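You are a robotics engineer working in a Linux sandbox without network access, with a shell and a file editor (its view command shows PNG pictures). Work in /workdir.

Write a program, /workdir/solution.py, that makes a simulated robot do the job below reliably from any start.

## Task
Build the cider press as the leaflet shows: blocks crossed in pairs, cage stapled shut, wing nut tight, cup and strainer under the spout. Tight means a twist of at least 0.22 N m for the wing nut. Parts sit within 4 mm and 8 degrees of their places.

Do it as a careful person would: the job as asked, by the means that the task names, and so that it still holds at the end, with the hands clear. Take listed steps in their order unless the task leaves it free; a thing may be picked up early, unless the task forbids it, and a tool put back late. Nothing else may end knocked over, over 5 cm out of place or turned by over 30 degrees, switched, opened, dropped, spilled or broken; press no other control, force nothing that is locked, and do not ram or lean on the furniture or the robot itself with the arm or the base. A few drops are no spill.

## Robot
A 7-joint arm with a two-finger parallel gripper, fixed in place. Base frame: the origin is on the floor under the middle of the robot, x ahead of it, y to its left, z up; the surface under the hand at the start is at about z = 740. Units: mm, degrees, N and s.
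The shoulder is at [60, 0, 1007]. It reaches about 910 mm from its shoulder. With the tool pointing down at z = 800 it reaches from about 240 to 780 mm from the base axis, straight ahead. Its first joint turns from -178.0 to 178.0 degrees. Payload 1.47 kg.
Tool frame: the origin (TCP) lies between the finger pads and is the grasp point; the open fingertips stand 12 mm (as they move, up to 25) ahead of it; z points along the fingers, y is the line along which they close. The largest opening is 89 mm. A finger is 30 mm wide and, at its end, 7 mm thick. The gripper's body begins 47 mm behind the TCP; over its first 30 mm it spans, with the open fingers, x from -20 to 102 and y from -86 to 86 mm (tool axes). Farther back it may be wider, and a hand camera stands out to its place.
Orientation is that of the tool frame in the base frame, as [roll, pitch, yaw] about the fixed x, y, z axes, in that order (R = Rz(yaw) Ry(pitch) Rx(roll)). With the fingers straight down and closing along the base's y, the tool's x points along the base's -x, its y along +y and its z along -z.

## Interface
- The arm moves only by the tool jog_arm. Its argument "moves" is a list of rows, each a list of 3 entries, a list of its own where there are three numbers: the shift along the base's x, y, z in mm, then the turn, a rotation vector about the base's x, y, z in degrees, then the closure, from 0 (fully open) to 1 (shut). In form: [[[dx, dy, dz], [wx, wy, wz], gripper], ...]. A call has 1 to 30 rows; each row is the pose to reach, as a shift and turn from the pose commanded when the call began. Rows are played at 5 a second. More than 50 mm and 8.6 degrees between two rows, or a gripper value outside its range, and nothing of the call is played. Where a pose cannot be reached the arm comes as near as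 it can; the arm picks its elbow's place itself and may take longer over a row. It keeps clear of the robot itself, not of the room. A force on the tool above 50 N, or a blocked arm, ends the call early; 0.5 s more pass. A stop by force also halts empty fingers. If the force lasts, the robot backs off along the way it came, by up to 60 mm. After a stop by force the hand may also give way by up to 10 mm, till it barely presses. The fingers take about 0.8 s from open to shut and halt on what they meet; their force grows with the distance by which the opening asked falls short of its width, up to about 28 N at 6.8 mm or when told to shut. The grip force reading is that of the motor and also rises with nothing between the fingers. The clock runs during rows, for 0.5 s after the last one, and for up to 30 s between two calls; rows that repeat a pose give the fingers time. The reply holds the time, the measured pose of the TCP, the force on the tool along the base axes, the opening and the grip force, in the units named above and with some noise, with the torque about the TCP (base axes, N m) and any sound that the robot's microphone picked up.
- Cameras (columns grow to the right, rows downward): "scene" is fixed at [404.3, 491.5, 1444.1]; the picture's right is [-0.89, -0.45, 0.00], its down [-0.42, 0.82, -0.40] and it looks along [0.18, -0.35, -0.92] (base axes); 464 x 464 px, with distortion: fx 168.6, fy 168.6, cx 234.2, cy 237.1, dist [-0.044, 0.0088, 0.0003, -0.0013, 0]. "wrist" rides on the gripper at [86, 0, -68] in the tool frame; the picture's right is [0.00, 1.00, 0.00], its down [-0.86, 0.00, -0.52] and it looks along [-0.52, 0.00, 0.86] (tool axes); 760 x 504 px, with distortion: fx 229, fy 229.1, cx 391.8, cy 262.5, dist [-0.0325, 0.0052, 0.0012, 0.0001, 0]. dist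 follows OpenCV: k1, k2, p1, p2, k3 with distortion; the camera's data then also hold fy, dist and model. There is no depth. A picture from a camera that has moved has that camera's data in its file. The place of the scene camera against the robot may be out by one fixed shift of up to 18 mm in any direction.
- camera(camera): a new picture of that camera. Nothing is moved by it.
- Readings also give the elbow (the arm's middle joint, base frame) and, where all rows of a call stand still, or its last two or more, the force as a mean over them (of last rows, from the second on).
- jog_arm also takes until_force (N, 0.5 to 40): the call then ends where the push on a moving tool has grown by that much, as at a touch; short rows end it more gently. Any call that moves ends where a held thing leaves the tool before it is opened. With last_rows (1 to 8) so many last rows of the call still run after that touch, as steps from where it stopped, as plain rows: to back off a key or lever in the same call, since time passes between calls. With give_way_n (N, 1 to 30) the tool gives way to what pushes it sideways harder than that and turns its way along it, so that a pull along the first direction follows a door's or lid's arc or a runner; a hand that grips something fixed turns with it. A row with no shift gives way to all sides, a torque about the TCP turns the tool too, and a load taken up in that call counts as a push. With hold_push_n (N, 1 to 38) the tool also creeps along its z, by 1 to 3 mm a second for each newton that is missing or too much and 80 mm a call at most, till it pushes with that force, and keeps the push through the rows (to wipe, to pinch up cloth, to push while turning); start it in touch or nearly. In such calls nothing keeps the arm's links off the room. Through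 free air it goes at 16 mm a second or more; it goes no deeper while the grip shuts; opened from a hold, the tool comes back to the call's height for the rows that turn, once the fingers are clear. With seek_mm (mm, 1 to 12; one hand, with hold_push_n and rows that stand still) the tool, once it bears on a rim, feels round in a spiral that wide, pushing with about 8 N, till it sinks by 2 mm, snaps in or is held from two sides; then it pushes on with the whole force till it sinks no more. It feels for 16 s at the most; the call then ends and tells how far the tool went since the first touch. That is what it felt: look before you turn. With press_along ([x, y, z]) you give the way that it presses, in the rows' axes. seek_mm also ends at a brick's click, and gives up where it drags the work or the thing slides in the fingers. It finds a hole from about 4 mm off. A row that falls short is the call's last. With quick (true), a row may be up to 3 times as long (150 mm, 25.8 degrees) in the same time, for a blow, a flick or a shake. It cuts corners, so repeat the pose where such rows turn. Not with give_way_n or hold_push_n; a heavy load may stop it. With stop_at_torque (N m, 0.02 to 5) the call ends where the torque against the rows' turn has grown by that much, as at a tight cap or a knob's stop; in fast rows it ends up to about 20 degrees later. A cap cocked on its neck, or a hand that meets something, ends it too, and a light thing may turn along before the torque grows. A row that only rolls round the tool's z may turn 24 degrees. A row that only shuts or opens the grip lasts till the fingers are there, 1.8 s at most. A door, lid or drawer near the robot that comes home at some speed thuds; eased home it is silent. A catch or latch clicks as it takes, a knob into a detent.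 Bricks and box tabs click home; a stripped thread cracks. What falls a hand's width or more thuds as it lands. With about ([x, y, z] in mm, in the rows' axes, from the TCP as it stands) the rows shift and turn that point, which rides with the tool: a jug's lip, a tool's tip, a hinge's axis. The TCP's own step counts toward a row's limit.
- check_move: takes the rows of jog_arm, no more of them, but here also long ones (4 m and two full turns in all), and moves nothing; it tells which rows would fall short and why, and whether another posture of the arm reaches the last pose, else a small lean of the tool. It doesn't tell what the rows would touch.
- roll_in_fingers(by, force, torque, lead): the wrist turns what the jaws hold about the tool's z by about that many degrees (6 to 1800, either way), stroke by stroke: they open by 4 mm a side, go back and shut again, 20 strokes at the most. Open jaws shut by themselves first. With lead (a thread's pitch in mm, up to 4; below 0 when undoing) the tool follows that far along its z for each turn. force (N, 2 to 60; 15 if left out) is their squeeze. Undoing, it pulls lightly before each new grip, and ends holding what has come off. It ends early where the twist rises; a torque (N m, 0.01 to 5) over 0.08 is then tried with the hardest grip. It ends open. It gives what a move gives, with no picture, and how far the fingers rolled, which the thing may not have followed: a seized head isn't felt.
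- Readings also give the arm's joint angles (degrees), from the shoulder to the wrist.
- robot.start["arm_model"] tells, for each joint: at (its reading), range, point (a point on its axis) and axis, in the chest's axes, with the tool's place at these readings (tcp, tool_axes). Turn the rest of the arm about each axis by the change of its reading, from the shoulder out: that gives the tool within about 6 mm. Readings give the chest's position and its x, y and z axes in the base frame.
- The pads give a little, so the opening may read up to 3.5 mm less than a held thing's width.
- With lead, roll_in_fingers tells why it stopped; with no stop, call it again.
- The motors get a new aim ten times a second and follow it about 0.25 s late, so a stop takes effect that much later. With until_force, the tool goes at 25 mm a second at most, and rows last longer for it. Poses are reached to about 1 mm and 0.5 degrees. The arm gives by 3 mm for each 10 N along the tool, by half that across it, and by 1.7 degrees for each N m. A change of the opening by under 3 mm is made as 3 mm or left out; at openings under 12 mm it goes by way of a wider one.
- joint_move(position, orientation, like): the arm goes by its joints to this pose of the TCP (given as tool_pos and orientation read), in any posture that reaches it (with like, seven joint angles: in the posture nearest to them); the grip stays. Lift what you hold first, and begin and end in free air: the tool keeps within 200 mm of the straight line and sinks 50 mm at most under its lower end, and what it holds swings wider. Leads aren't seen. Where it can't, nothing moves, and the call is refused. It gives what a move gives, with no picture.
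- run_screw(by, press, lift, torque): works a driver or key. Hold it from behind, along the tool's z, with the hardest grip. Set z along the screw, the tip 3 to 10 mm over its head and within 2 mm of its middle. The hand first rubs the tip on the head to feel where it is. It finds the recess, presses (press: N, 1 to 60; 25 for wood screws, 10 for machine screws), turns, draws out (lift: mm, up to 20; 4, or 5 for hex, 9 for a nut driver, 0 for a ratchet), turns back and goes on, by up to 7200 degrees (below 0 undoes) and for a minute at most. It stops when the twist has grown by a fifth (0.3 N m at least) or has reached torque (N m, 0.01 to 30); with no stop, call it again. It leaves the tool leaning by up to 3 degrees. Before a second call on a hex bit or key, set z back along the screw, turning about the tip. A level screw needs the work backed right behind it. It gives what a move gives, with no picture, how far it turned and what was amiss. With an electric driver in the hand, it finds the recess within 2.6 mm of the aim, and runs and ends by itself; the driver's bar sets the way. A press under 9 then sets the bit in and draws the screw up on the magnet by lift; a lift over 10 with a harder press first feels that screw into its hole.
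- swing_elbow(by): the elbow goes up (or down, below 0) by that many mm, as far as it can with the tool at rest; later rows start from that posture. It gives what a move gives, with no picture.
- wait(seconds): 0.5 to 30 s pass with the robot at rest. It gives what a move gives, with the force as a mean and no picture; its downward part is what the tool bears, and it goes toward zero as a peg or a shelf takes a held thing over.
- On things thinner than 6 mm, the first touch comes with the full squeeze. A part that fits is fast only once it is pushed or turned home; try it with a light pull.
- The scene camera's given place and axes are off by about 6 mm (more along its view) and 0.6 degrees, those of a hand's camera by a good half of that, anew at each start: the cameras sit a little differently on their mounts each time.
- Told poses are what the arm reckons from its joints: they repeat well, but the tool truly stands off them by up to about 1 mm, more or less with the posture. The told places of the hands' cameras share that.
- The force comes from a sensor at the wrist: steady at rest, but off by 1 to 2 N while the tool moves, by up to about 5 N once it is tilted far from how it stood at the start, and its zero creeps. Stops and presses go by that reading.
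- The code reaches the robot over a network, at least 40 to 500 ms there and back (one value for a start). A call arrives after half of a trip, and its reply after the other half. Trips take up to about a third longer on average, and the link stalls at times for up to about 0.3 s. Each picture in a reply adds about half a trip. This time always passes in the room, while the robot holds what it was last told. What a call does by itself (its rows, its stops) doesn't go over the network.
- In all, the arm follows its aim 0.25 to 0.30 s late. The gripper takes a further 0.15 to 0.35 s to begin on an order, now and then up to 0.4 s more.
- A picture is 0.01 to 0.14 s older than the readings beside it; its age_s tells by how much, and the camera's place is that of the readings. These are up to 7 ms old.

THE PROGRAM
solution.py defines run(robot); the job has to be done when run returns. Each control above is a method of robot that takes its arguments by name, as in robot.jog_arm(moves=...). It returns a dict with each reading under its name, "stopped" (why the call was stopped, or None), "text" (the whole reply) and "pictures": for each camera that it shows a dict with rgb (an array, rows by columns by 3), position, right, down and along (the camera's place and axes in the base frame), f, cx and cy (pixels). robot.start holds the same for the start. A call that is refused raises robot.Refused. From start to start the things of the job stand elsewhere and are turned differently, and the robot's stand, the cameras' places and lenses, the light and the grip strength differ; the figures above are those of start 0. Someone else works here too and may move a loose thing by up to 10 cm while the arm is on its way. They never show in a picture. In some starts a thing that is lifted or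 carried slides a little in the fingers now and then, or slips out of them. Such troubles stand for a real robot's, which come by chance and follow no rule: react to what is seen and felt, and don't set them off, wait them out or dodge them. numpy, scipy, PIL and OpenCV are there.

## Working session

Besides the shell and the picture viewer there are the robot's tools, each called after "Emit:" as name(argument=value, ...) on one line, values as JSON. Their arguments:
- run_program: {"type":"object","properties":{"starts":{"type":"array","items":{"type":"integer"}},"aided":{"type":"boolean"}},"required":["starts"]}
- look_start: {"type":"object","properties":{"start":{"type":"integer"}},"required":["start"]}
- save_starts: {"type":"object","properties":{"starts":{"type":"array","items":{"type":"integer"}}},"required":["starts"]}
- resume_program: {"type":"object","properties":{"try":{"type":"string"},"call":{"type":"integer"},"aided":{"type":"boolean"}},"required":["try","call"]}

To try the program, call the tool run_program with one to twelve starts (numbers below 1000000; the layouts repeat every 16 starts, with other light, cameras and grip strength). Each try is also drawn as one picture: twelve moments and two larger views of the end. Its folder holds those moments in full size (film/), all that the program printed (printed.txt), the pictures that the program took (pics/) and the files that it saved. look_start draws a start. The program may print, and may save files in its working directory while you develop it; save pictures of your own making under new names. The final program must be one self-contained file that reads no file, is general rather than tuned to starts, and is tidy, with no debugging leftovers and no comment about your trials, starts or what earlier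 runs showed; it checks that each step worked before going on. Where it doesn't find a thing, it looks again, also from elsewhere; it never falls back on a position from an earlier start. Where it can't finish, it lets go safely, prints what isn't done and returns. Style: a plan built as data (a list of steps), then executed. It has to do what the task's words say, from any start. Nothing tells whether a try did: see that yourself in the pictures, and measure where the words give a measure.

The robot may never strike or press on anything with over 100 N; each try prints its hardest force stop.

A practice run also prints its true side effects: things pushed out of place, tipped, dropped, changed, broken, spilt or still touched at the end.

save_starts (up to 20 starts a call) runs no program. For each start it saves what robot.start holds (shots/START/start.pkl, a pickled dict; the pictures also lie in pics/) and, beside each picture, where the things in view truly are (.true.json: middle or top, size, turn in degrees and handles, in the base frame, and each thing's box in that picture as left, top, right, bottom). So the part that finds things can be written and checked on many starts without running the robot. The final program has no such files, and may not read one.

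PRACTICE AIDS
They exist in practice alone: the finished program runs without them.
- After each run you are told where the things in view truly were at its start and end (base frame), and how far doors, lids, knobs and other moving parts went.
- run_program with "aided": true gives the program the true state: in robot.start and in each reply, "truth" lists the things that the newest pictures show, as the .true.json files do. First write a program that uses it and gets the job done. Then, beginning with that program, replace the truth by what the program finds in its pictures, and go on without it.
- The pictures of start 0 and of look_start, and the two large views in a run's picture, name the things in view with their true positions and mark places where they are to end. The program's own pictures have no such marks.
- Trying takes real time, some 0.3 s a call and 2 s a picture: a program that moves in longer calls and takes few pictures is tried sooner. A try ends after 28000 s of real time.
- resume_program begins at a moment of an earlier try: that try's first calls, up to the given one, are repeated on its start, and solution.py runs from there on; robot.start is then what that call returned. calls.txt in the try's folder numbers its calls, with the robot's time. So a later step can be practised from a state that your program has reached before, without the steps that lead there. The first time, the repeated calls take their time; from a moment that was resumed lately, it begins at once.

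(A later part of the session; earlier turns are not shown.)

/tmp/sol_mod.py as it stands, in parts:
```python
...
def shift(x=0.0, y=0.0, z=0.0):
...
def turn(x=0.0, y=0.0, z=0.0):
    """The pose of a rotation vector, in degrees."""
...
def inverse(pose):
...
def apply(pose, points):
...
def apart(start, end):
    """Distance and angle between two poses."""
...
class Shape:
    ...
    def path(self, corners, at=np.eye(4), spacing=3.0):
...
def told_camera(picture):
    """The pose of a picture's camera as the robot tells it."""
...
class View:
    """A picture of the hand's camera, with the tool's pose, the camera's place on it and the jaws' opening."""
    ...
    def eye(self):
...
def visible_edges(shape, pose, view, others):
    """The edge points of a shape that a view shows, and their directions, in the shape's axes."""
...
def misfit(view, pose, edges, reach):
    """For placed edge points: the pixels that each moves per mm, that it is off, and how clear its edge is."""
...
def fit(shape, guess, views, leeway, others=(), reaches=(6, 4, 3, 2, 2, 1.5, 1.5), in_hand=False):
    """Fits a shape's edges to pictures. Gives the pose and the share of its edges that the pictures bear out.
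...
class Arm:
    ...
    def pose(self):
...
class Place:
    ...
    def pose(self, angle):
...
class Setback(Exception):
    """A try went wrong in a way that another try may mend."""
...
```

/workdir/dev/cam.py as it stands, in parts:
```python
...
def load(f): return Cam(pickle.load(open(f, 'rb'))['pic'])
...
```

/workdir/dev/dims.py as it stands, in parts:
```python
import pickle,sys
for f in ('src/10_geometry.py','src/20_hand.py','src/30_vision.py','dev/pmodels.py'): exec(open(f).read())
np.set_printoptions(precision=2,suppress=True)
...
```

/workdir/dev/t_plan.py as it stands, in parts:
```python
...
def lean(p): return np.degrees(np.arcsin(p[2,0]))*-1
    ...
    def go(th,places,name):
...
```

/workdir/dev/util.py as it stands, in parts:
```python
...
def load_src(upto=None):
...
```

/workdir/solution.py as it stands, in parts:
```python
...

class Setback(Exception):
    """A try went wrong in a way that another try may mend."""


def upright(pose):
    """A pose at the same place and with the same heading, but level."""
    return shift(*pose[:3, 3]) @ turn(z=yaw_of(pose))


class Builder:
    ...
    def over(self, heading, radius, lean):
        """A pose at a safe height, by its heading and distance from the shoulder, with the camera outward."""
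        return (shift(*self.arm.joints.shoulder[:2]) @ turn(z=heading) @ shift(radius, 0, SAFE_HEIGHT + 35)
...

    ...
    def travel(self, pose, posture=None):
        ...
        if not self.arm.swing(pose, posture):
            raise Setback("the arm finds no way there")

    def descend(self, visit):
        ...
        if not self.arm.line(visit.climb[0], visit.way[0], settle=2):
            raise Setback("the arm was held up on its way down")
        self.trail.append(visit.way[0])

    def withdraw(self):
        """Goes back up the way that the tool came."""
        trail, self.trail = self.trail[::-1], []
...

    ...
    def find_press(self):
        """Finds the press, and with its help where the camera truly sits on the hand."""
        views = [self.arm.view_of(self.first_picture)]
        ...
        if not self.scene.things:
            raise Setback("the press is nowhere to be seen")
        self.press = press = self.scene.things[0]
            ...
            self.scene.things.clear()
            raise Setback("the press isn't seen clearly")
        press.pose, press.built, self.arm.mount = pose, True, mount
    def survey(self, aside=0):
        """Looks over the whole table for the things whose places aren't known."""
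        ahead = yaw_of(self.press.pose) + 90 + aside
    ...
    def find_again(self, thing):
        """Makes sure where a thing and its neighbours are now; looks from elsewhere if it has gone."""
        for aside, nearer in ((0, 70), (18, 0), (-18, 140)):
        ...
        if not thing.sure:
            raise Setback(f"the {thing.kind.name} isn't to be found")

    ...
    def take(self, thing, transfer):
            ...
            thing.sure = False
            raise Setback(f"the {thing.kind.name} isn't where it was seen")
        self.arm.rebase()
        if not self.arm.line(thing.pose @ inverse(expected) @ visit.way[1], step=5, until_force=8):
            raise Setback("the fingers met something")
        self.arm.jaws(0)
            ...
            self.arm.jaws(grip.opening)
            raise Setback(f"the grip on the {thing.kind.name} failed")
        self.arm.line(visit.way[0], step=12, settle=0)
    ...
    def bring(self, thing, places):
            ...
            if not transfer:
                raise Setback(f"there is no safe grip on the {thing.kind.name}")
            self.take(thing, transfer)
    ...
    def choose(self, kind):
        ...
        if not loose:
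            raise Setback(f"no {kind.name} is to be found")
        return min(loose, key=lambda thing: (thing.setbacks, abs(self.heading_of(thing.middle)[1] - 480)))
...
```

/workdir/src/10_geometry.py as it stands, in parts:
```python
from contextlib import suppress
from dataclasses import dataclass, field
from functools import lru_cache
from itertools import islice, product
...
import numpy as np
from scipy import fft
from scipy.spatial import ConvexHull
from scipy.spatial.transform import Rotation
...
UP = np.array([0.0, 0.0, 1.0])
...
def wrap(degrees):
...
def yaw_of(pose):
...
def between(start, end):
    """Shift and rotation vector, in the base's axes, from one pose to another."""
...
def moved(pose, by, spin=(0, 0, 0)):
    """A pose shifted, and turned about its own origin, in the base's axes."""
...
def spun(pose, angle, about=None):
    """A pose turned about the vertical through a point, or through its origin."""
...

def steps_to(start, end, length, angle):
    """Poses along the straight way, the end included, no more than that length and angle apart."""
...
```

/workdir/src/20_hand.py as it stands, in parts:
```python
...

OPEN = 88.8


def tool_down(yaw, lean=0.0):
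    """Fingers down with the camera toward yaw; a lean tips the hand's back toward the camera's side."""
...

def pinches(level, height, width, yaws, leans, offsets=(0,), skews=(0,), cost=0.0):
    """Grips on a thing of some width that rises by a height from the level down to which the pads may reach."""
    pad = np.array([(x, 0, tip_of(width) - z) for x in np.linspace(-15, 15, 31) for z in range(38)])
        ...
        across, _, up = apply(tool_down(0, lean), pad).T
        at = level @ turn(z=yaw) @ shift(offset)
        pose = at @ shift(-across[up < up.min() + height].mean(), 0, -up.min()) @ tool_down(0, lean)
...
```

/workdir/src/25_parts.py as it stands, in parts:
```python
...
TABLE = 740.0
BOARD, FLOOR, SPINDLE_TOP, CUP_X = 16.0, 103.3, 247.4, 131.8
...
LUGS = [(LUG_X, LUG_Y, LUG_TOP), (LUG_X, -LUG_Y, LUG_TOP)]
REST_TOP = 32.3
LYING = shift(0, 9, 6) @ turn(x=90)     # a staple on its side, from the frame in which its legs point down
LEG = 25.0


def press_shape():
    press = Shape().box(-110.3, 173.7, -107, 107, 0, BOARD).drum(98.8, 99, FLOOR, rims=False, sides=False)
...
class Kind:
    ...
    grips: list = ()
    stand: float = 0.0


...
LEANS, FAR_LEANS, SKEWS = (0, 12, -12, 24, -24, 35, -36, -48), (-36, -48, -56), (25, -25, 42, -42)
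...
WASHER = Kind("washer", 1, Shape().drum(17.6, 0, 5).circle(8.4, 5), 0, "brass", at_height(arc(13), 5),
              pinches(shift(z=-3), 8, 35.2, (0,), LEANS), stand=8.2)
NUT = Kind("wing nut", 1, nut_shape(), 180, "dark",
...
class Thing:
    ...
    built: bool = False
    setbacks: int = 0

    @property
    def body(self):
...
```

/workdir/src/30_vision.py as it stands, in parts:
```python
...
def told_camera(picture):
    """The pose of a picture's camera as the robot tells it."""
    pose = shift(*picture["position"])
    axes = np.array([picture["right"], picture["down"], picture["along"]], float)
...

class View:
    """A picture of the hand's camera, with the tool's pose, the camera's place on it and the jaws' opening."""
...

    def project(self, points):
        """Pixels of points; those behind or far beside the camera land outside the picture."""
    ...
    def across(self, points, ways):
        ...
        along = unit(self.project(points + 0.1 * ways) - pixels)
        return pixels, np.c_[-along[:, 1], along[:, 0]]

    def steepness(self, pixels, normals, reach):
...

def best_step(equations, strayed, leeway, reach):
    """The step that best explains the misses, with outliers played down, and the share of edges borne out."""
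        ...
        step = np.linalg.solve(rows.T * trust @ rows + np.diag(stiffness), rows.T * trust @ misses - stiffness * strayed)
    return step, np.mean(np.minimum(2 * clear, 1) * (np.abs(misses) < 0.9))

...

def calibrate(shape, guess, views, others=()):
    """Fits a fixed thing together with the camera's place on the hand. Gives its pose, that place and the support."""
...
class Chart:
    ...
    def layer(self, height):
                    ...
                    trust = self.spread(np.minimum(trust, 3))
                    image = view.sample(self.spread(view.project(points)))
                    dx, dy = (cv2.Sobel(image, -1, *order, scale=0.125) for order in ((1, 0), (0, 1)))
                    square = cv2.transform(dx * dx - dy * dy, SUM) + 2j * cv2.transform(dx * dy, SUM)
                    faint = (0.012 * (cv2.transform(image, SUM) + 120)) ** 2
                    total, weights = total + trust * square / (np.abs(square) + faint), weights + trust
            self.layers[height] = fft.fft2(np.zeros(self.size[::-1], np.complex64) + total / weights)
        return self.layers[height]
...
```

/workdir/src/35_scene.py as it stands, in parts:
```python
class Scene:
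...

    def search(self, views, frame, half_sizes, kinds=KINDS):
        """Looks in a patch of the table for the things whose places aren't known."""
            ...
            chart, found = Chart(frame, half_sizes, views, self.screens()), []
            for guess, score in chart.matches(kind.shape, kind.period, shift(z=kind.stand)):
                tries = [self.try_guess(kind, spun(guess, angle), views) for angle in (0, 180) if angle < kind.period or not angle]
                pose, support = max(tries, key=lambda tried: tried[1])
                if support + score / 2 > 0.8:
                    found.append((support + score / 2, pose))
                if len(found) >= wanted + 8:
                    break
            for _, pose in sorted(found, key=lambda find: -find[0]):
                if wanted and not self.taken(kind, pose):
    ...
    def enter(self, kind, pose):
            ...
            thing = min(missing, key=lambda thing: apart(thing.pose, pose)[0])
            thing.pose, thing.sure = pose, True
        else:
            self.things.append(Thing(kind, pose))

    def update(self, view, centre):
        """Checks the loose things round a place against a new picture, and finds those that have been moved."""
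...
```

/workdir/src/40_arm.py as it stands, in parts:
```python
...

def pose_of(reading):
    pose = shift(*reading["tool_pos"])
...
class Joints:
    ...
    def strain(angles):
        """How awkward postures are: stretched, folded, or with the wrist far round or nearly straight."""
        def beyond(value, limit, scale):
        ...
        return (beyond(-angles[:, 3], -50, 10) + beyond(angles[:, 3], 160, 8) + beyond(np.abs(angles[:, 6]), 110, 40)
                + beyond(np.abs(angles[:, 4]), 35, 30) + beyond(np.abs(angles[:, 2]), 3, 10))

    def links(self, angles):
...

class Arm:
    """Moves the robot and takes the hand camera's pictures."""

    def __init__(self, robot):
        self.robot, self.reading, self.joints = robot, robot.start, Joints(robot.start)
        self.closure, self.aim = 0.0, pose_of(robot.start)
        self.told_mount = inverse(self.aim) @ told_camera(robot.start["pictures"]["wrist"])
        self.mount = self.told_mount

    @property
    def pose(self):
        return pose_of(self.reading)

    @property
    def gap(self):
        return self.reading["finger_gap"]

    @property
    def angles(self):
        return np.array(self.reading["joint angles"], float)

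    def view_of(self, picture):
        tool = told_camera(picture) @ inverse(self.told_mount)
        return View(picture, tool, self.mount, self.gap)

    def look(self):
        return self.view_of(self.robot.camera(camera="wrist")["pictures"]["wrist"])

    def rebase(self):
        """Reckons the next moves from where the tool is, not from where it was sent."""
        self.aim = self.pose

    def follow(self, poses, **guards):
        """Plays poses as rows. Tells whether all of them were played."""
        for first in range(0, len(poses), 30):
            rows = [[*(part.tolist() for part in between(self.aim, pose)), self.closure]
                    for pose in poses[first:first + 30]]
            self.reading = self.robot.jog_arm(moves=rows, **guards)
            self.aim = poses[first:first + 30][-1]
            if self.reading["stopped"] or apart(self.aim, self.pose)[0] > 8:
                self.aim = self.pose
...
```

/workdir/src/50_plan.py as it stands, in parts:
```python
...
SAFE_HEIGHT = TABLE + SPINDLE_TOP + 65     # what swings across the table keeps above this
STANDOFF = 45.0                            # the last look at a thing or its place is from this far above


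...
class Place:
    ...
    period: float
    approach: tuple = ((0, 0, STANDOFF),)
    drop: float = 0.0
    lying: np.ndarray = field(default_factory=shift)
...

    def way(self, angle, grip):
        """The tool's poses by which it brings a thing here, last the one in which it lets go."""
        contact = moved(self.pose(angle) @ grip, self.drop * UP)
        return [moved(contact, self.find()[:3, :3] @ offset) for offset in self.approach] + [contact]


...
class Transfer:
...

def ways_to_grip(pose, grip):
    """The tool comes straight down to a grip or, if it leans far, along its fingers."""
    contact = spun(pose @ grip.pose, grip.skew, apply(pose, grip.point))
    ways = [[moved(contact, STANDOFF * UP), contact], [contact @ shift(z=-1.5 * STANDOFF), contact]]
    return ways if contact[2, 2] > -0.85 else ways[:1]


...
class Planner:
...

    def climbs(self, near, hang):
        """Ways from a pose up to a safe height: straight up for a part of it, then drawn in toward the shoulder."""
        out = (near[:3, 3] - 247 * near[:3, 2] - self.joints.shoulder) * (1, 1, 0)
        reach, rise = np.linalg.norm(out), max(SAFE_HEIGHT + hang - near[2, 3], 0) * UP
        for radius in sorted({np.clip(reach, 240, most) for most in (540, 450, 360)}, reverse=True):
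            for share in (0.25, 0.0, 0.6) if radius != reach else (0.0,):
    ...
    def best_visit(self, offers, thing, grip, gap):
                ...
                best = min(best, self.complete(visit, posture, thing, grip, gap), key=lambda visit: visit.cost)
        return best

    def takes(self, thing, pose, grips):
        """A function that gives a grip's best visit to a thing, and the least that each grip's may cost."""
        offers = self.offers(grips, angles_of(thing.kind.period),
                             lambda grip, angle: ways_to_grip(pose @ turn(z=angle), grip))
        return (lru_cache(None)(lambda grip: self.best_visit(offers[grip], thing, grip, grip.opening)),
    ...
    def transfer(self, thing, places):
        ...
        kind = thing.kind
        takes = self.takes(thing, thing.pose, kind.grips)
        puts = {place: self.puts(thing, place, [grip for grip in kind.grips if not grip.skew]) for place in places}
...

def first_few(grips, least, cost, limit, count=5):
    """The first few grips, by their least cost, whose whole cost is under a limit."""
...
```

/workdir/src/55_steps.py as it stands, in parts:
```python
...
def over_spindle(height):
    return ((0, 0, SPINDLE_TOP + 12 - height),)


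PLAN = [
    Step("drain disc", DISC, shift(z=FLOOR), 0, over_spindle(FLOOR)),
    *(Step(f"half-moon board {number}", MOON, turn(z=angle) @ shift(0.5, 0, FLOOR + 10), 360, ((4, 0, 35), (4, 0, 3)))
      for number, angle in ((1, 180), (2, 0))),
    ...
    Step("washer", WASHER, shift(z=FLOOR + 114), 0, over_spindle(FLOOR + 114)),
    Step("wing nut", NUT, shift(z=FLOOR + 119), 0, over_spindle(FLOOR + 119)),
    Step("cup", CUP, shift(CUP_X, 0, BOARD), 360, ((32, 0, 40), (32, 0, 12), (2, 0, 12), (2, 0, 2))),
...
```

```bash
cd /workdir; cat runs/013_*/log.txt
```

```text
[ 404.  492. 1444.]
-90 least radius 260 [-90. -42.   0. 133.  -0.  90.   0.] [-90. -43.  -0. 133.  -0.  89.  -0.] [58.9, 161.0, 1258.0]
-70 least radius 290 [-70. -36.   0. 129.  -0.  87.   0.] [-67. -37.  -2. 130.  -1.  87.   2.] [6.0, 122.1, 1273.0]
-50 least radius 260 [-50. -42.   0. 133.  -0.  90.   0.] [-49. -42.  -0. 132.  -0.  90.   0.] [-43.0, 118.8, 1259.0]
-30 least radius 290 [-30. -36.   0. 129.  -0.  87.   0.] [-30. -36.  -0. 129.  -0.  87.   0.] [-54.0, 65.2, 1273.8]
-10 least radius 200 [-10. -55.   0. 138.   0.  96.   0.] [ -9. -54.  -0. 138.  -0.  96.   0.] [-144.9, 33.9, 1220.9]
10 least radius 200 [ 10. -55.   0. 138.   0.  96.   0.] [  9. -54.   0. 138.   0.  96.  -0.] [-146.0, -32.1, 1219.9]
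30 least radius 200 [ 30. -55.   0. 138.   0.  96.   0.] [ 30. -54.   0. 138.   0.  96.  -0.] [-120.0, -102.0, 1221.0]
50 least radius 200 [ 50. -55.   0. 138.   0.  96.   0.] [ 49. -54.   1. 138.   0.  96.  -1.] [-77.2, -156.0, 1220.1]
70 least radius 200 [ 70. -55.   0. 138.   0.  96.   0.] [ 68. -54.   1. 138.   1.  96.  -2.] [-20.0, -191.0, 1221.1]
90 least radius 200 [ 90. -55.   0. 138.   0.  96.   0.] [ 87. -54.   2. 138.   1.  96.  -2.] [45.9, -207.1, 1219.9]
[ 224. -639. 1285.]
-90 least radius 260 [-90. -42.  -0. 133.   0.  90.  -0.] [-90. -42.  -0. 133.   0.  90.  -0.] [60.0, 159.0, 1258.0]
-70 least radius 290 [-70. -36.  -0. 129.   0.  87.  -0.] [-67. -36.  -2. 129.  -1.  87.   1.] [6.9, 120.1, 1274.3]
-50 least radius 260 [-50. -42.  -0. 133.   0.  90.  -0.] [-48. -42.  -1. 133.  -1.  90.   1.] [-46.1, 118.1, 1259.0]
-30 least radius 290 [-30. -36.  -0. 129.   0.  87.  -0.] [-30. -36.   0. 129.   0.  87.   0.] [-53.0, 65.9, 1274.0]
-10 least radius 200 [-10. -54.  -0. 138.   0.  96.  -0.] [-10. -54.   0. 138.   0.  96.  -0.] [-144.9, 36.0, 1219.9]
10 least radius 200 [ 10. -54.  -0. 138.   0.  96.  -0.] [  9. -54.   0. 138.   0.  96.  -0.] [-144.9, -34.0, 1219.9]
30 least radius 200 [ 30. -54.  -0. 138.   0.  96.  -0.] [ 29. -54.   0. 138.   0.  96.  -0.] [-121.0, -101.1, 1221.0]
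50 least radius 200 [ 50. -54.  -0. 138.   0.  96.  -0.] [ 49. -54.   1. 138.   0.  96.  -1.] [-77.1, -156.0, 1221.0]
70 least radius 200 [ 70. -54.  -0. 138.   0.  96.  -0.] [ 68. -54.   1. 138.   1.  96.  -1.] [-19.9, -192.0, 1219.9]
90 least radius 200 [ 90. -54.  -0. 138.   0.  96.  -0.] [ 87. -55.   2. 138.   1.  96.  -2.] [47.0, -209.2, 1219.1]
[  59. -488. 1447.]
-90 least radius 260 [-90. -42.  -0. 133.  -0.  90.  -0.] [-90. -43.  -0. 133.  -0.  90.   0.] [58.9, 159.9, 1258.0]
-70 least radius 290 [-70. -36.  -0. 129.  -0.  87.  -0.] [-67. -36.  -2. 129.  -2.  87.   2.] [6.0, 121.1, 1274.1]
-50 least radius 260 [-50. -42.  -0. 133.  -0.  90.  -0.] [-48. -43.  -1. 133.  -1.  90.   1.] [-48.1, 117.9, 1257.9]
-30 least radius 290 [-30. -36.  -0. 129.  -0.  87.  -0.] [-30. -36.  -0. 129.  -0.  87.   0.] [-54.1, 63.9, 1273.9]
-10 least radius 200 [-10. -54.  -0. 138.  -0.  96.  -0.] [ -9. -54.  -0. 138.  -0.  96.   1.] [-145.0, 33.1, 1221.1]
10 least radius 200 [ 10. -54.  -0. 138.  -0.  96.  -0.] [ 10. -54.   0. 138.   0.  96.  -0.] [-144.1, -34.0, 1221.0]
30 least radius 200 [ 30. -54.  -0. 138.  -0.  96.  -0.] [ 29. -54.   0. 138.   0.  96.  -0.] [-122.2, -100.9, 1220.2]
50 least radius 200 [ 50. -54.  -0. 138.  -0.  96.  -0.] [ 49. -54.   1. 138.   0.  96.  -1.] [-77.9, -155.9, 1220.0]
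70 least radius 200 [ 70. -54.  -0. 138.  -0.  96.  -0.] [ 68. -54.   1. 138.   1.  96.  -2.] [-20.0, -191.0, 1221.1]
90 least radius 200 [ 90. -54.  -0. 138.  -0.  96.  -0.] [ 87. -54.   2. 138.   1.  96.  -2.] [46.9, -207.0, 1219.9]
```

```bash
cd /workdir
python3 - <<'E'
import json,glob
for s in (6,8,11,15):
    out={}
    for f in glob.glob('/workdir/shots/%d/pics/000_*.true.json' % s):
        for t in json.load(open(f))['things']: out[(t['name'], tuple(t['centre']))] = t
    print(s,[(k[0][-6:],[round(x) for x in k[1]]) for k in out])
print({t['name']:t.get('size') for t in out.values()})
E
cat > dev/t_sup.py <<'E'
import sys; sys.path.insert(0,'/workdir/dev')
from util import *
import scipy.linalg as sl
S=load_src()
np.set_printoptions(precision=2,suppress=True,linewidth=200)
kinds={k.name:k for k in S.KINDS}
states=[pickle.load(open(f,'rb')) for f in sorted(glob.glob('runs/009_start0/state*.pkl'))]
st=states[0]
def weakest(shape,pose,v,others):
    e=S.visible_edges(shape,pose,v,others)
    if len(e[0])<8: return 0,0
    pts,rates,miss,clear=S.misfit(v,pose,e,1.5)
    s=np.minimum(2*clear,1)*(np.abs(miss)<0.9); r=rates@pose[:3,:2]
    return s.mean(), sl.eigh((r.T*s)@r,r.T@r+1e-6*np.eye(2))[0][0]
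files=sorted(glob.glob('runs/009_start0/pics/*wrist.json'))
rng=np.random.default_rng(0)
done=set()
for f in files[15:]:
    pic=json.load(open(f)); tool=S.told_camera(pic)@S.inverse(st['told'])
    for i,(n,p,_,b) in enumerate(st['things']):
        k=kinds[n]
        if b or i in done or not k.grips: continue
        if np.linalg.norm(tool[:3,3]-S.apply(p,k.shape.middle))<125:
            done.add(i)
            pic['rgb']=cv2.imread(f[:-4]+'png')[...,::-1]; v=S.View(pic,tool,st['mount'],k.grips[0].opening)
            lee=np.array([4,4,1,.3,.3,4.])
            q,sup=S.fit(k.shape,p,[v],lee); res=[]
            for d in [(10,0,0),(25,0,0),(-40,0,0),(0,10,0),(0,-22,0),(0,0,20),(0,0,-45),(8,8,10)]:
                g=q@S.shift(d[0],d[1])@S.turn(z=d[2]); r,s2=S.fit(k.shape,g,[v],lee)
                e=np.linalg.norm(S.apply(r,k.shape.corners)-S.apply(q,k.shape.corners),axis=1).max() if k.period else S.apart(r,q)[0]
                res.append('   ok    ' if e<2 else '%.2f/%.2f'%weakest(k.shape,r,v,()))
            print('%-16s'%n,'%.2f/%.2f |'%weakest(k.shape,q,v,()),*res)
E
python3 dev/t_sup.py
```

```text
6 [('n disc', [356, 100, 752]), (' board', [490, 450, 753]), (' board', [335, 284, 753]), (' block', [290, 434, 750]), (' block', [370, 475, 750]), (' block', [525, 326, 750]), (' block', [568, 168, 750]), (' block', [629, 470, 750]), (' block', [699, 198, 750]), ('e half', [628, 15, 787]), ('e half', [510, -352, 787]), ('staple', [338, -449, 746]), ('staple', [316, -692, 746]), (' plate', [447, -479, 749]), ('washer', [366, -616, 750]), ('ce cup', [306, -273, 767])]
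8 [('n disc', [332, 183, 752]), (' board', [350, 306, 753]), (' board', [525, 257, 753]), (' block', [306, 399, 750]), (' block', [375, 492, 750]), (' block', [636, 436, 750]), (' block', [496, 476, 750]), (' block', [796, 154, 750]), (' block', [535, 380, 750]), ('e half', [534, 130, 787]), ('e half', [633, -54, 787]), ('staple', [437, -563, 746]), ('staple', [533, -352, 746]), (' plate', [329, -409, 749]), ('washer', [313, -525, 750]), ('ce cup', [342, -270, 767])]
11 [('n disc', [364, 224, 752]), (' board', [357, 356, 753]), (' board', [803, 246, 753]), (' block', [296, 571, 750]), (' block', [386, 445, 750]), (' block', [383, 541, 750]), (' block', [747, 436, 750]), (' block', [504, 510, 750]), (' block', [576, 417, 750]), ('e half', [567, 191, 787]), ('e half', [664, 56, 787]), ('staple', [309, -315, 746]), ('staple', [453, -428, 746]), (' plate', [580, -270, 749]), ('washer', [351, -479, 750]), ('ce cup', [434, -313, 767])]
15 [('n disc', [463, 191, 752]), (' board', [469, 365, 753]), (' board', [611, 278, 753]), (' block', [363, 405, 750]), (' block', [410, 514, 750]), (' block', [298, 527, 750]), (' block', [524, 518, 750]), (' block', [639, 422, 750]), (' block', [726, 457, 750]), ('e half', [726, 39, 787]), ('e half', [600, -272, 787]), ('staple', [459, -556, 746]), ('staple', [673, -168, 746]), (' plate', [508, -388, 749]), ('washer', [461, -489, 750]), ('ce cup', [371, -188, 767])]
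{'drain disc': [136.0, 136.0, 24.0], 'half-moon board': [65.0, 132.0, 26.0], 'press block': [100.0, 22.0, 20.0], 'cage half': [75.0, 195.0, 94.0], 'cage staple': [36.0, 12.0, 43.0], 'red pressure plate': [88.0, 88.0, 18.0], 'thrust washer': [36.0, 36.0, 5.0], 'juice cup': [77.0, 54.0, 54.0]}
drain disc       0.80/0.61 | 0.23/0.15 0.19/0.12 0.12/0.02 0.22/0.10 0.16/0.11    ok        ok     0.20/0.11
half-moon board  0.93/0.91 | 0.23/0.18 0.19/0.14 0.14/0.03 0.50/0.35 0.34/0.07 0.42/0.27 0.37/0.27 0.14/0.11
half-moon board  0.89/0.89 | 0.30/0.19 0.21/0.10 0.14/0.01 0.48/0.12 0.27/0.04 0.39/0.31 0.32/0.23 0.14/0.09
block            0.98/0.85 | 0.68/0.46 0.60/0.05 0.44/0.00 0.17/0.06 0.40/0.05 0.12/0.06 0.08/0.00 0.14/0.13
block            1.00/1.00 | 0.76/0.00 0.59/0.01 0.45/0.00 0.16/0.08 0.35/0.03 0.14/0.12 0.07/0.00 0.12/0.00
block            1.00/1.00 | 0.74/0.01 0.62/0.01 0.44/0.00 0.17/0.12 0.36/0.00 0.13/0.11 0.11/0.11 0.16/0.03
block            0.97/0.94 | 0.69/0.02 0.58/0.04 0.45/0.07 0.13/0.08 0.27/0.08 0.19/0.15 0.10/0.05 0.17/0.03
block            0.87/0.87 | 0.62/0.05 0.52/0.03 0.47/0.04 0.35/0.34 0.33/0.08 0.22/0.16 0.09/0.01 0.22/0.02
block            0.97/0.80 | 0.82/0.48 0.56/0.10 0.46/0.02 0.13/0.05 0.42/0.01 0.15/0.12 0.09/0.04 0.12/0.08
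cage half        0.79/0.65 | 0.22/0.20 0.17/0.12 0.16/0.12 0.46/0.24 0.21/0.14 0.50/0.33 0.58/0.34 0.35/0.26
cage half        0.81/0.75 | 0.26/0.24 0.17/0.12 0.11/0.08 0.36/0.22 0.30/0.19 0.65/0.43 0.51/0.35 0.27/0.17
staple           0.62/0.60 | 0.50/0.35 0.19/0.16 0.19/0.04 0.47/0.34 0.20/0.13 0.31/0.21 0.19/0.18 0.27/0.24
staple           0.78/0.75 | 0.43/0.26 0.19/0.18 0.16/0.04 0.43/0.35 0.44/0.28 0.33/0.28 0.24/0.24 0.23/0.20
pressure plate   0.88/0.83 | 0.27/0.22 0.09/0.06 0.09/0.07 0.18/0.12 0.09/0.07    ok        ok     0.20/0.13
wing nut         0.86/0.81 | 0.17/0.13 0.12/0.06 0.17/0.11 0.30/0.31 0.14/0.07 0.48/0.35 0.38/0.22 0.23/0.19
washer           0.86/0.82 | 0.57/0.57 0.12/0.05 0.07/0.01 0.21/0.16 0.19/0.13    ok        ok     0.30/0.24
cup              0.85/0.83 | 0.33/0.36 0.12/0.09 0.18/0.16 0.27/0.26 0.11/0.06 0.68/0.56 0.63/0.58 0.17/0.11
strainer         0.90/0.88 | 0.35/0.33 0.16/0.11 0.11/0.02 0.36/0.33 0.23/0.13    ok        ok     0.34/0.32
```

```bash
cd /workdir; cp -r src src_009; python3 - <<'E'
import re
def sub(f,a,b,n=1):
    s=open(f).read(); assert s.count(a)>=1,(f,a); open(f,'w').write(s.replace(a,b) if n==0 else s.replace(a,b,n))
sub('src/10_geometry.py','''from dataclasses import dataclass, field
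from functools import lru_cache''','''from dataclasses import dataclass, field, replace
from functools import cached_property, lru_cache''')
sub('src/10_geometry.py','from scipy import fft\n','from scipy import fft, linalg\n')
sub('src/10_geometry.py','''def steps_to(''','''def level(pose):
    """A pose at the same place and with the same heading, but level."""
    return shift(*pose[:3, 3]) @ turn(z=yaw_of(pose))


def steps_to(''')
sub('src/20_hand.py','def pinches(level,','def pinches(floor,')
sub('src/20_hand.py','at = level @','at = floor @')
sub('src/20_hand.py','from the level down to which','from the floor down to which')

# ---- parts
sub('src/25_parts.py','''LEG = 25.0
''','''LEG = 25.0
NUT_START, NUT_SEAT, PITCH = FLOOR + 129.5, FLOOR + 119.3, 2.0
STANDOFF = 45.0                         # the last look at a thing is from this far above the grip
''')
sub('src/25_parts.py','''    stand: float = 0.0
''','''    rests: tuple = (np.eye(4),)     # the ways in which it may lie on the table
''')
sub('src/25_parts.py','''pinches(shift(z=-3), 8, 35.2, (0,), LEANS), stand=8.2)''','''pinches(shift(z=-3), 8, 35.2, (0,), LEANS) + pinches(shift(z=1.6), 3.4, 35.2, (0,), LEANS, cost=5),
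              (shift(z=8.2), np.eye(4)))''')
sub('src/25_parts.py','''    setbacks: int = 0
''','''    setbacks: int = 0
    way_out: tuple = ()     # offsets by which it leaves a tight place, the farthest first
''')

# ---- vision
sub('src/30_vision.py','''class View:''','''def edge_field(image):
    """How clear the edges at each pixel are (0 to 1), with twice their normal's angle as the phase."""
    dx, dy = (cv2.Sobel(image, -1, *order, scale=0.125) for order in ((1, 0), (0, 1)))
    square = cv2.transform(dx * dx - dy * dy, SUM) + 2j * cv2.transform(dx * dy, SUM)
    return square / (np.abs(square) + (0.012 * (cv2.transform(image, SUM) + 120)) ** 2)


class View:''')
sub('src/30_vision.py','''                    image = view.sample(self.spread(view.project(points)))
                    dx, dy = (cv2.Sobel(image, -1, *order, scale=0.125) for order in ((1, 0), (0, 1)))
                    square = cv2.transform(dx * dx - dy * dy, SUM) + 2j * cv2.transform(dx * dy, SUM)
                    faint = (0.012 * (cv2.transform(image, SUM) + 120)) ** 2
                    total, weights = total + trust * square / (np.abs(square) + faint), weights + trust
''','''                    total = total + trust * edge_field(view.sample(self.spread(view.project(points))))
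                    weights = weights + trust
''')
sub('src/30_vision.py','''    def project(self, points):''','''    @cached_property
    def blurred_edges(self):
        edges = edge_field(self.smooth)
        return cv2.GaussianBlur(np.dstack([edges.real, edges.imag]).astype(np.float32), (0, 0), 2.0)

    def project(self, points):''')
sub('src/30_vision.py','''        return pixels, np.c_[-along[:, 1], along[:, 0]]
''','''        return pixels, along[..., ::-1] * (-1, 1)
''')
sub('src/30_vision.py','''def best_step(''','''def borne_out(misses, clear):
    return np.minimum(2 * clear, 1) * (np.abs(misses) < 0.9)


def best_step(''')
sub('src/30_vision.py','np.mean(np.minimum(2 * clear, 1) * (np.abs(misses) < 0.9))','borne_out(misses, clear).mean()')
sub('src/30_vision.py','''def calibrate(''','''def weakest_support(shape, pose, view, others):
    """The share of edges borne out among those that hold a shape against the level shift for which it is least."""
    edges = visible_edges(shape, pose, view, others)
    if len(edges[0]) < 8:
        return 0.0
    _, rates, misses, clear = misfit(view, pose, edges, 1.5)
    rates = rates @ pose[:3, :2]
    return linalg.eigvalsh(rates.T * borne_out(misses, clear) @ rates, rates.T @ rates + 1e-6 * np.eye(2))[0]


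def likeliest(shape, guess, view, moves, others):
    """The few unlike moves (poses that act on the guess) after which a shape's edges meet most edges of a picture."""
    points, ways = (part[::len(part) // 120 + 1] for part in visible_edges(shape, guess, view, others))
    if len(points) < 8:
        return []
    turns = (moves @ guess)[:, :3, :3].transpose(0, 2, 1)
    placed = points @ turns + (moves @ guess)[:, None, :3, 3]
    pixels, normals = view.across(placed, ways @ turns)
    scores = ((view.sample(pixels, view.blurred_edges) @ [1, -1j]) * (normals @ [1, 1j]) ** 2).real.mean(1)
    chosen = []
    for index in np.argsort(-scores)[:100]:
        if all(np.linalg.norm(placed[index] - placed[other], axis=1).max() > 6 for other in chosen):
            chosen.append(index)
    return moves[chosen[:4]]


def locate(shape, guess, view, leeway, moves, others, in_hand=False):
    """Fits a shape to a close view: near the guess or, failing that, after the likeliest of these moves.

    Gives the pose and its weakest support. With in_hand, poses and moves are in the tool's frame.
    """
    frame = view.tool if in_hand else np.eye(4)

    def fit_from(start):
        pose, _ = fit(shape, start, [view], np.array(leeway, float), others, in_hand=in_hand)
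        return pose, weakest_support(shape, frame @ pose, view, others)

    near = fit_from(guess)
    if near[1] > 0.72:
        return near
    far = [fit_from(inverse(frame) @ move @ frame @ guess)
           for move in likeliest(shape, frame @ guess, view, frame @ moves @ inverse(frame), others)]
    return max([found for found in far if found[1] > near[1] + 0.08], key=lambda found: found[1], default=near)


def moves_about(point, shifts, spins):
    """All pairs of a shift and a turn about a point, as poses."""
    turns = np.array([shift(*point) @ turn(*spin) @ shift(*-point) for spin in spins])
    return (np.array([shift(*by) for by in shifts])[:, None] @ turns).reshape(-1, 4, 4)


def calibrate(''')

# ---- scene
sub('src/35_scene.py','''            for guess, score in chart.matches(kind.shape, kind.period, shift(z=kind.stand)):
                tries = [self.try_guess(kind, spun(guess, angle), views) for angle in (0, 180) if angle < kind.period or not angle]
                pose, support = max(tries, key=lambda tried: tried[1])
                if support + score / 2 > 0.8:
                    found.append((support + score / 2, pose))
                if len(found) >= wanted + 8:
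                    break
''','''            for rest in kind.rests:
                found += islice(self.candidates(kind, rest, chart), wanted + 8)
''')
sub('src/35_scene.py','''    def search(self''','''    def candidates(self, kind, rest, chart):
        """The poses at which a chart's pictures may show such a thing, each with its merit."""
        for guess, score in chart.matches(kind.shape, kind.period, rest):
            guesses = [guess, spun(guess, 180)] if kind.period > 180 else [guess]
            pose, support = max((self.try_guess(kind, guess, chart.views) for guess in guesses), key=lambda tried: tried[1])
            if support + score / 2 > 0.8:
                yield support + score / 2, pose

    def search(self''')
sub('src/35_scene.py','''            thing.pose, thing.sure = pose, True
''','''            thing.pose, thing.sure, thing.way_out = pose, True, ()
''')
s=open('src/35_scene.py').read(); s=s[:s.index('    def update(')]+'''    def update(self, view, centre, but=None):
        """Checks the loose things round a place against a new picture, and finds those that have been moved."""
        for thing in self.things:
            loose = thing is not but and not thing.built and np.linalg.norm(thing.middle - centre) < 300
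            if loose and self.best_views(thing.kind, thing.pose, [view], thing):
                screens = self.screens(thing)
                pose, support = fit(thing.kind.shape, thing.pose, [view], np.array([3, 3, 0.3, 0.1, 0.1, 3]), screens,
                                    reaches=(3, 2, 1.5))
                support = (2 * support + weakest_support(thing.kind.shape, pose, view, screens)) / 3
                thing.sure = support > (0.5 if thing.sure else 0.65)
                if thing.sure:
                    thing.pose = pose
        self.search([view], shift(*centre[:2], TABLE), (300, 300), KINDS[2:])
'''
open('src/35_scene.py','w').write(s)

# ---- arm
sub('src/40_arm.py','''def pose_of(''','''class Setback(Exception):
    """A try went wrong in a way that another try may mend."""


class Slip(Setback):
    """What the fingers held has left them."""


def pose_of(''')
sub('src/40_arm.py','''"""How awkward postures are: stretched, folded, or with the wrist far round or nearly straight."""''','''"""How awkward postures are: stretched, folded, the elbow far back, the wrist far round or nearly straight."""''')
sub('src/40_arm.py','''+ beyond(np.abs(angles[:, 2]), 3, 10))''','''+ beyond(np.abs(angles[:, 2]), 3, 10)
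                + beyond(-angles[:, 1], 34, 3) * (angles[:, 0] < -12))''')
s=open('src/40_arm.py').read(); s=s[:s.index('class Arm:')]+'''class Arm:
    """Moves the robot and takes the hand camera's pictures. Its poses are those that agree with the camera's data."""

    def __init__(self, robot):
        self.robot, self.reading, self.joints = robot, robot.start, Joints(robot.start)
        self.closure, self.aim = 0.0, pose_of(robot.start)
        self.mount = self.told_mount = inverse(self.aim) @ told_camera(robot.start["pictures"]["wrist"])
        self.offset = np.zeros(3)       # from the tool's place as it is read to that by the last picture's data
        self.sightings = []             # the tool's axes and that offset, picture by picture
        self.least_gap = -np.inf        # while the fingers hold something they stay wider than this

    @property
    def pose(self):
        return shift(*self.offset) @ pose_of(self.reading)

    @property
    def gap(self):
        return self.reading["finger_gap"]

    @property
    def twist(self):
        """The torque against a clockwise turn of the tool, seen from above."""
        return self.reading["torque"][2]

    def view_of(self, picture):
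        tool = told_camera(picture) @ inverse(self.told_mount)
        self.offset = tool[:3, 3] - self.reading["tool_pos"]
        self.sightings.append((tool[:3, :3], self.offset))
        return View(picture, tool, self.mount, self.gap)

    def look(self):
        return self.view_of(self.robot.camera(camera="wrist")["pictures"]["wrist"])

    def centre_tool(self, views):
        """Counts the part of the offset that turns with the tool as a part of the camera's place on it."""
        rows = np.vstack([np.c_[axes, np.eye(3)] for axes, _ in self.sightings] + [0.5 * np.eye(6)[2]])
        error = np.linalg.lstsq(rows, np.append([offset for _, offset in self.sightings], 0), rcond=None)[0][:3]
        self.mount, self.told_mount = shift(*error) @ self.mount, shift(*error) @ self.told_mount
        self.offset, self.sightings = self.offset - self.pose[:3, :3] @ error, []
        for view in views:
            view.tool, view.mount = view.tool @ shift(*-error), self.mount

    def rebase(self):
        """Reckons the next moves from where the tool is, not from where it was sent."""
        self.aim = self.pose

    def arrived(self, reading, goal):
        """Takes in the reply to a move, and tells whether the tool is at its goal."""
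        self.reading = reading
        there = not reading["stopped"] and apart(goal, self.pose)[0] < 8
        self.aim = goal if there else self.pose
        if self.gap < self.least_gap:
            self.least_gap = -np.inf
            raise Slip("it slipped out of the fingers")
        return there

    def follow(self, poses, **guards):
        """Plays poses as rows. Tells whether all of them were played."""
        for first in range(0, len(poses), 30):
            batch = poses[first:first + 30]
            rows = [[*(part.tolist() for part in between(self.aim, pose)), self.closure] for pose in batch]
            if not self.arrived(self.robot.jog_arm(moves=rows, **guards), batch[-1]):
                return False
        return True

    def line(self, *goals, step=35.0, settle=1, **guards):
        """Goes straight from goal to goal, in rows of that length, and stays at the last for some rows."""
        poses = [pose for leg in zip((self.aim, *goals), goals) for pose in steps_to(*leg, step, 7.0)]
        return self.follow(poses + poses[-1:] * settle, **guards)

    def roll(self, angle, step, rise=0.0, **guards):
        """Turns the upright tool about itself, in rows of that angle. Tells whether all of them were played."""
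        count = int(np.ceil(abs(angle) / step))
        return self.follow([moved(self.aim, rise * share * UP, angle * share * UP)
                            for share in np.arange(1, count + 1) / count], **guards)

    def swing(self, pose, angles=None):
        """Goes to a pose by the joints. Tells whether it got there."""
        angles = self.joints.solve([pose])[0][0] if angles is None else angles
        orientation = Rotation.from_matrix(pose[:3, :3]).as_euler("xyz", degrees=True)
        try:
            reading = self.robot.joint_move(position=(pose[:3, 3] - self.offset).tolist(),
                                            orientation=orientation.tolist(), like=angles.tolist())
        except self.robot.Refused:
            return False
        return self.arrived(reading, pose)

    def open(self, gap):
        self.least_gap, self.closure = -np.inf, float(np.clip((89.6 - gap) / 90.0, 0, 1))
        self.follow([self.aim] * 2)

    def shut(self, width):
        """Shuts the jaws, and tells whether they hold something of that width."""
        self.closure = 1.0
        self.follow([self.aim] * 3)
        holding = width - 5 < self.gap < width + 4
        self.least_gap = max(self.gap - 6, self.gap / 2) if holding else -np.inf
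        return holding
'''
open('src/40_arm.py','w').write(s)

# ---- planner
sub('src/50_plan.py','''STANDOFF = 45.0                            # the last look at a thing or its place is from this far above
''','')
sub('src/50_plan.py','''    def way(self, angle, grip):
        """The tool's poses by which it brings a thing here, last the one in which it lets go."""
        contact = moved(self.pose(angle) @ grip, self.drop * UP)
        return [moved(contact, self.find()[:3, :3] @ offset) for offset in self.approach] + [contact]
''','''    def offsets(self):
        return tuple(self.find()[:3, :3] @ offset for offset in self.approach)

    def way(self, angle, grip):
        """The tool's poses by which it brings a thing here, last the one in which it lets go."""
        return way_to(moved(self.pose(angle) @ grip, self.drop * UP), self.offsets())
''')
sub('src/50_plan.py','''def ways_to_grip(pose, grip):
    """The tool comes straight down to a grip or, if it leans far, along its fingers."""
    contact = spun(pose @ grip.pose, grip.skew, apply(pose, grip.point))
    ways = [[moved(contact, STANDOFF * UP), contact], [contact @ shift(z=-1.5 * STANDOFF), contact]]
    return ways if contact[2, 2] > -0.85 else ways[:1]
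''','''def way_to(contact, offsets):
    return [moved(contact, offset) for offset in offsets] + [contact]


def empty_handed(way):
    """A way without its shifts along the closing line, so that open jaws keep clear of what lies between them."""
    contact, closing = way[-1], way[-1][:3, 1]
    offsets = [pose[:3, 3] - contact[:3, 3] for pose in way[:-1]]
    return way_to(contact, [offset - closing * (offset @ closing) for offset in offsets])


def ways_to_grip(pose, grip, way_out):
    """The tool comes by the way out of a tight place; else straight down or, if it leans far, along its fingers."""
    contact = spun(pose @ grip.pose, grip.skew, apply(pose, grip.point))
    ways = [way_to(contact, way_out or [STANDOFF * UP])]
    if contact[2, 2] > -0.85 and not way_out:
        ways.append(way_to(contact, [-1.5 * STANDOFF * contact[:3, 2]]))
    return ways
''')
sub('src/50_plan.py','''    def takes(self, thing, pose, grips):''','''    def takes(self, thing, pose, grips, way_out=()):''')
sub('src/50_plan.py','ways_to_grip(pose @ turn(z=angle), grip))','ways_to_grip(pose @ turn(z=angle), grip, way_out))')
sub('src/50_plan.py','takes = self.takes(thing, thing.pose, kind.grips)','takes = self.takes(thing, thing.pose, kind.grips, thing.way_out)')
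sub('src/50_plan.py','''{np.clip(reach, 240, most) for most in (540, 450, 360)}''','''{np.clip(reach, *span) for span in ((240, 540), (310, 450), (310, 360))}''')
sub('src/50_plan.py','''def first_few(''','''    def set_down(self, thing, grip):
        """A transfer of what is in the hand to a free spot: level if that can be, else as it hangs from an upright tool."""
        hanging = tool_down(0) @ inverse(grip.pose)
        hanging[:3, 3] = 0, 0, -(thing.kind.shape.corners @ hanging[2, :3]).min()
        for lying in (shift(*-thing.kind.shape.middle[:2]), hanging):
            for spot in self.free_spots(thing):
                place = Place([], lambda spot=spot: shift(*spot), 0, lying=inverse(lying))
                visit = self.puts(thing, place, [grip])[0](grip)
                if visit.cost < np.inf:
                    return Transfer(grip, visit, visit, place)
        return None


def first_few(''')
sub('src/50_plan.py','''        return best


    def set_down''','''        return best

    def set_down''')
sub('src/55_steps.py','''Step("wing nut", NUT, shift(z=FLOOR + 119), 0, over_spindle(FLOOR + 119)),''','''Step("wing nut", NUT, shift(z=NUT_START), 0, over_spindle(NUT_START)),
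    Step("wing nut tight", NUT, shift(z=NUT_SEAT), 0, action="tighten"),''')
sub('src/55_steps.py','''    approach: tuple = ((0, 0, STANDOFF),)
''','''    approach: tuple = ()
    action: str = "install"
''')
sub('src/55_steps.py','SPINDLE_TOP + 12 - height','SPINDLE_TOP + 14 - height')
E
cat > src/60_build.py <<'E'


# ------------------------------------------------------------- doing the job

SEEN = 0.4          # the least support at which a close view bears a thing out
TIGHT = 0.4         # N m
MOST_TRIES = 9      # transfers and setbacks in one step
NUDGES = ((0, 0, 0), (0, 0, 0), (1.6, 0, 0), (-1.6, 0, 0), (0, 1.6, 0), (0, -1.6, 0))


def error_of(thing, goal):
    """How far, and by what angle, a thing is off its goal; a round thing may be turned any way."""
    by = thing.middle - apply(goal, thing.kind.shape.middle)
    spin = between(goal, thing.pose)[1]
    if thing.kind is NUT:       # it may meet the thread a little higher or lower
        by[2] /= 2
    return np.linalg.norm(by), np.linalg.norm(spin if thing.kind.period else spin[:2])


class Builder:
    def __init__(self, robot):
        self.arm, self.scene = Arm(robot), Scene()
        self.planner = Planner(self.arm.joints, self.scene, robot.start["pictures"]["scene"]["position"])
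        self.first_view = self.arm.view_of(robot.start["pictures"]["wrist"])
        self.trail = []                     # the poses by which the tool came down from a safe height
        self.press = None
        self.load = self.grip = None        # the thing in the hand, and how it is held now

    # getting about

    def over(self, heading, radius, lean):
        """A pose at a safe height, by its heading and distance from the shoulder, with the camera outward."""
        return (shift(*self.arm.joints.shoulder[:2]) @ turn(z=heading) @ shift(radius, 0, SAFE_HEIGHT + 35)
                @ tool_down(0, lean))

    def heading_of(self, point):
        x, y = (point - self.arm.joints.shoulder)[:2]
        return np.degrees(np.arctan2(y, x)), np.hypot(x, y)

    def travel(self, pose, posture=None):
        """Swings from one pose at a safe height to another, if need be by way of poses in easier reach."""
        if self.arm.swing(pose, posture):
            return
        for end in (self.arm.pose, pose):
            self.arm.swing(moved(self.over(self.heading_of(end[:3, 3])[0], 400, 0), 70 * UP))
            if self.arm.swing(pose, posture):
                return
        heading, radius = self.heading_of(pose[:3, 3] - WRIST * pose[:3, 2])
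        halt = moved(pose, apply(turn(z=heading), (400 - radius, 0, 20)))
        if not (self.arm.swing(halt) and self.arm.line(pose)):
            raise Setback("the arm finds no way there")

    def descend(self, poses):
        self.trail = [self.arm.aim, *poses]
        if not self.arm.line(*poses, settle=2):
            raise Setback("the arm was held up on its way down")

    def withdraw(self):
        """Goes back up the way that the tool came."""
        if self.trail:
            top, *lower = self.trail
            above = [pose for pose in lower[::-1] if pose[2, 3] > self.arm.pose[2, 3] + 1]
            if not self.arm.line(*above, top, settle=0):
                self.arm.line(moved(self.arm.pose, 30 * UP), top, step=15, settle=0)
            self.trail = []

    # looking

    def look_from(self, poses):
        views = []
        for pose in poses:
            with suppress(Setback):
                self.travel(pose)
                views.append(self.arm.look())
        return views

    def round_press(self, angles):
        """Poses from which the camera faces the tray, by the tool's heading and lean."""
        tray, heading = apply(self.press.pose, FLOOR * UP), self.heading_of(self.press.pose[:3, 3])[0]
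        return [shift(*tray) @ tool_down(heading + yaw, lean) @ shift(10, 0, -250) for yaw, lean in angles]

    def find_press(self):
        """Finds the press, and with its help where the camera truly sits on the hand."""
        self.scene.things.clear()
        views = [self.first_view]
        for heading in (0, 45, -45, 90, -90, None):
            self.scene.search(views[-1:], shift(400, 0, TABLE), (400, 650), [PRESS])
            if self.scene.things or heading is None:
                break
            views += self.look_from([self.over(heading, 400, -12)])
        if not self.scene.things:
            raise Setback("the press is nowhere to be seen")
        self.press = press = self.scene.things[0]
        views = self.look_from(self.round_press(((0, -22), (100, 20), (100, -22), (0, 15), (-100, -22), (-100, 20))))
        if len(views) < 3:
            raise Setback("the arm finds no way round the press")
        self.arm.centre_tool(views)
        pose, mount, support = calibrate(PRESS.shape, level(moved(press.pose, (TABLE - press.pose[2, 3]) * UP)), views)
        if support < 0.5:
            raise Setback("the press isn't seen clearly")
        press.pose, press.built, self.arm.mount = pose, True, mount

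    def survey(self, aside=0):
        """Looks over the whole table for the things whose places aren't known."""
        ahead = yaw_of(self.press.pose) + 90 + aside
        views = self.look_from([self.over(ahead + side, 500, -28) for side in (-60, -30, 0, 30, 60)]
                               + [self.over(ahead + side, 340, -8) for side in (55, 0, -55)])
        self.scene.search(views, level(moved(self.press.pose, (TABLE - self.press.pose[2, 3]) * UP)), (900, 470))

    def prepare(self, step):
        self.find_press()
        for aside in (0, -15, 15):
            if any(len(self.scene.of(kind)) < kind.count for kind in KINDS):
                self.survey(aside)
        for leaflet in self.scene.of(LEAFLET):
            leaflet.built = True
        self.scene.draw_outline()
        return True

    def find_again(self, thing):
        """Makes sure where a thing and its neighbours are now; looks from elsewhere if it has gone."""
        for aside, nearer in ((0, 70), (18, 0), (-18, 140)):
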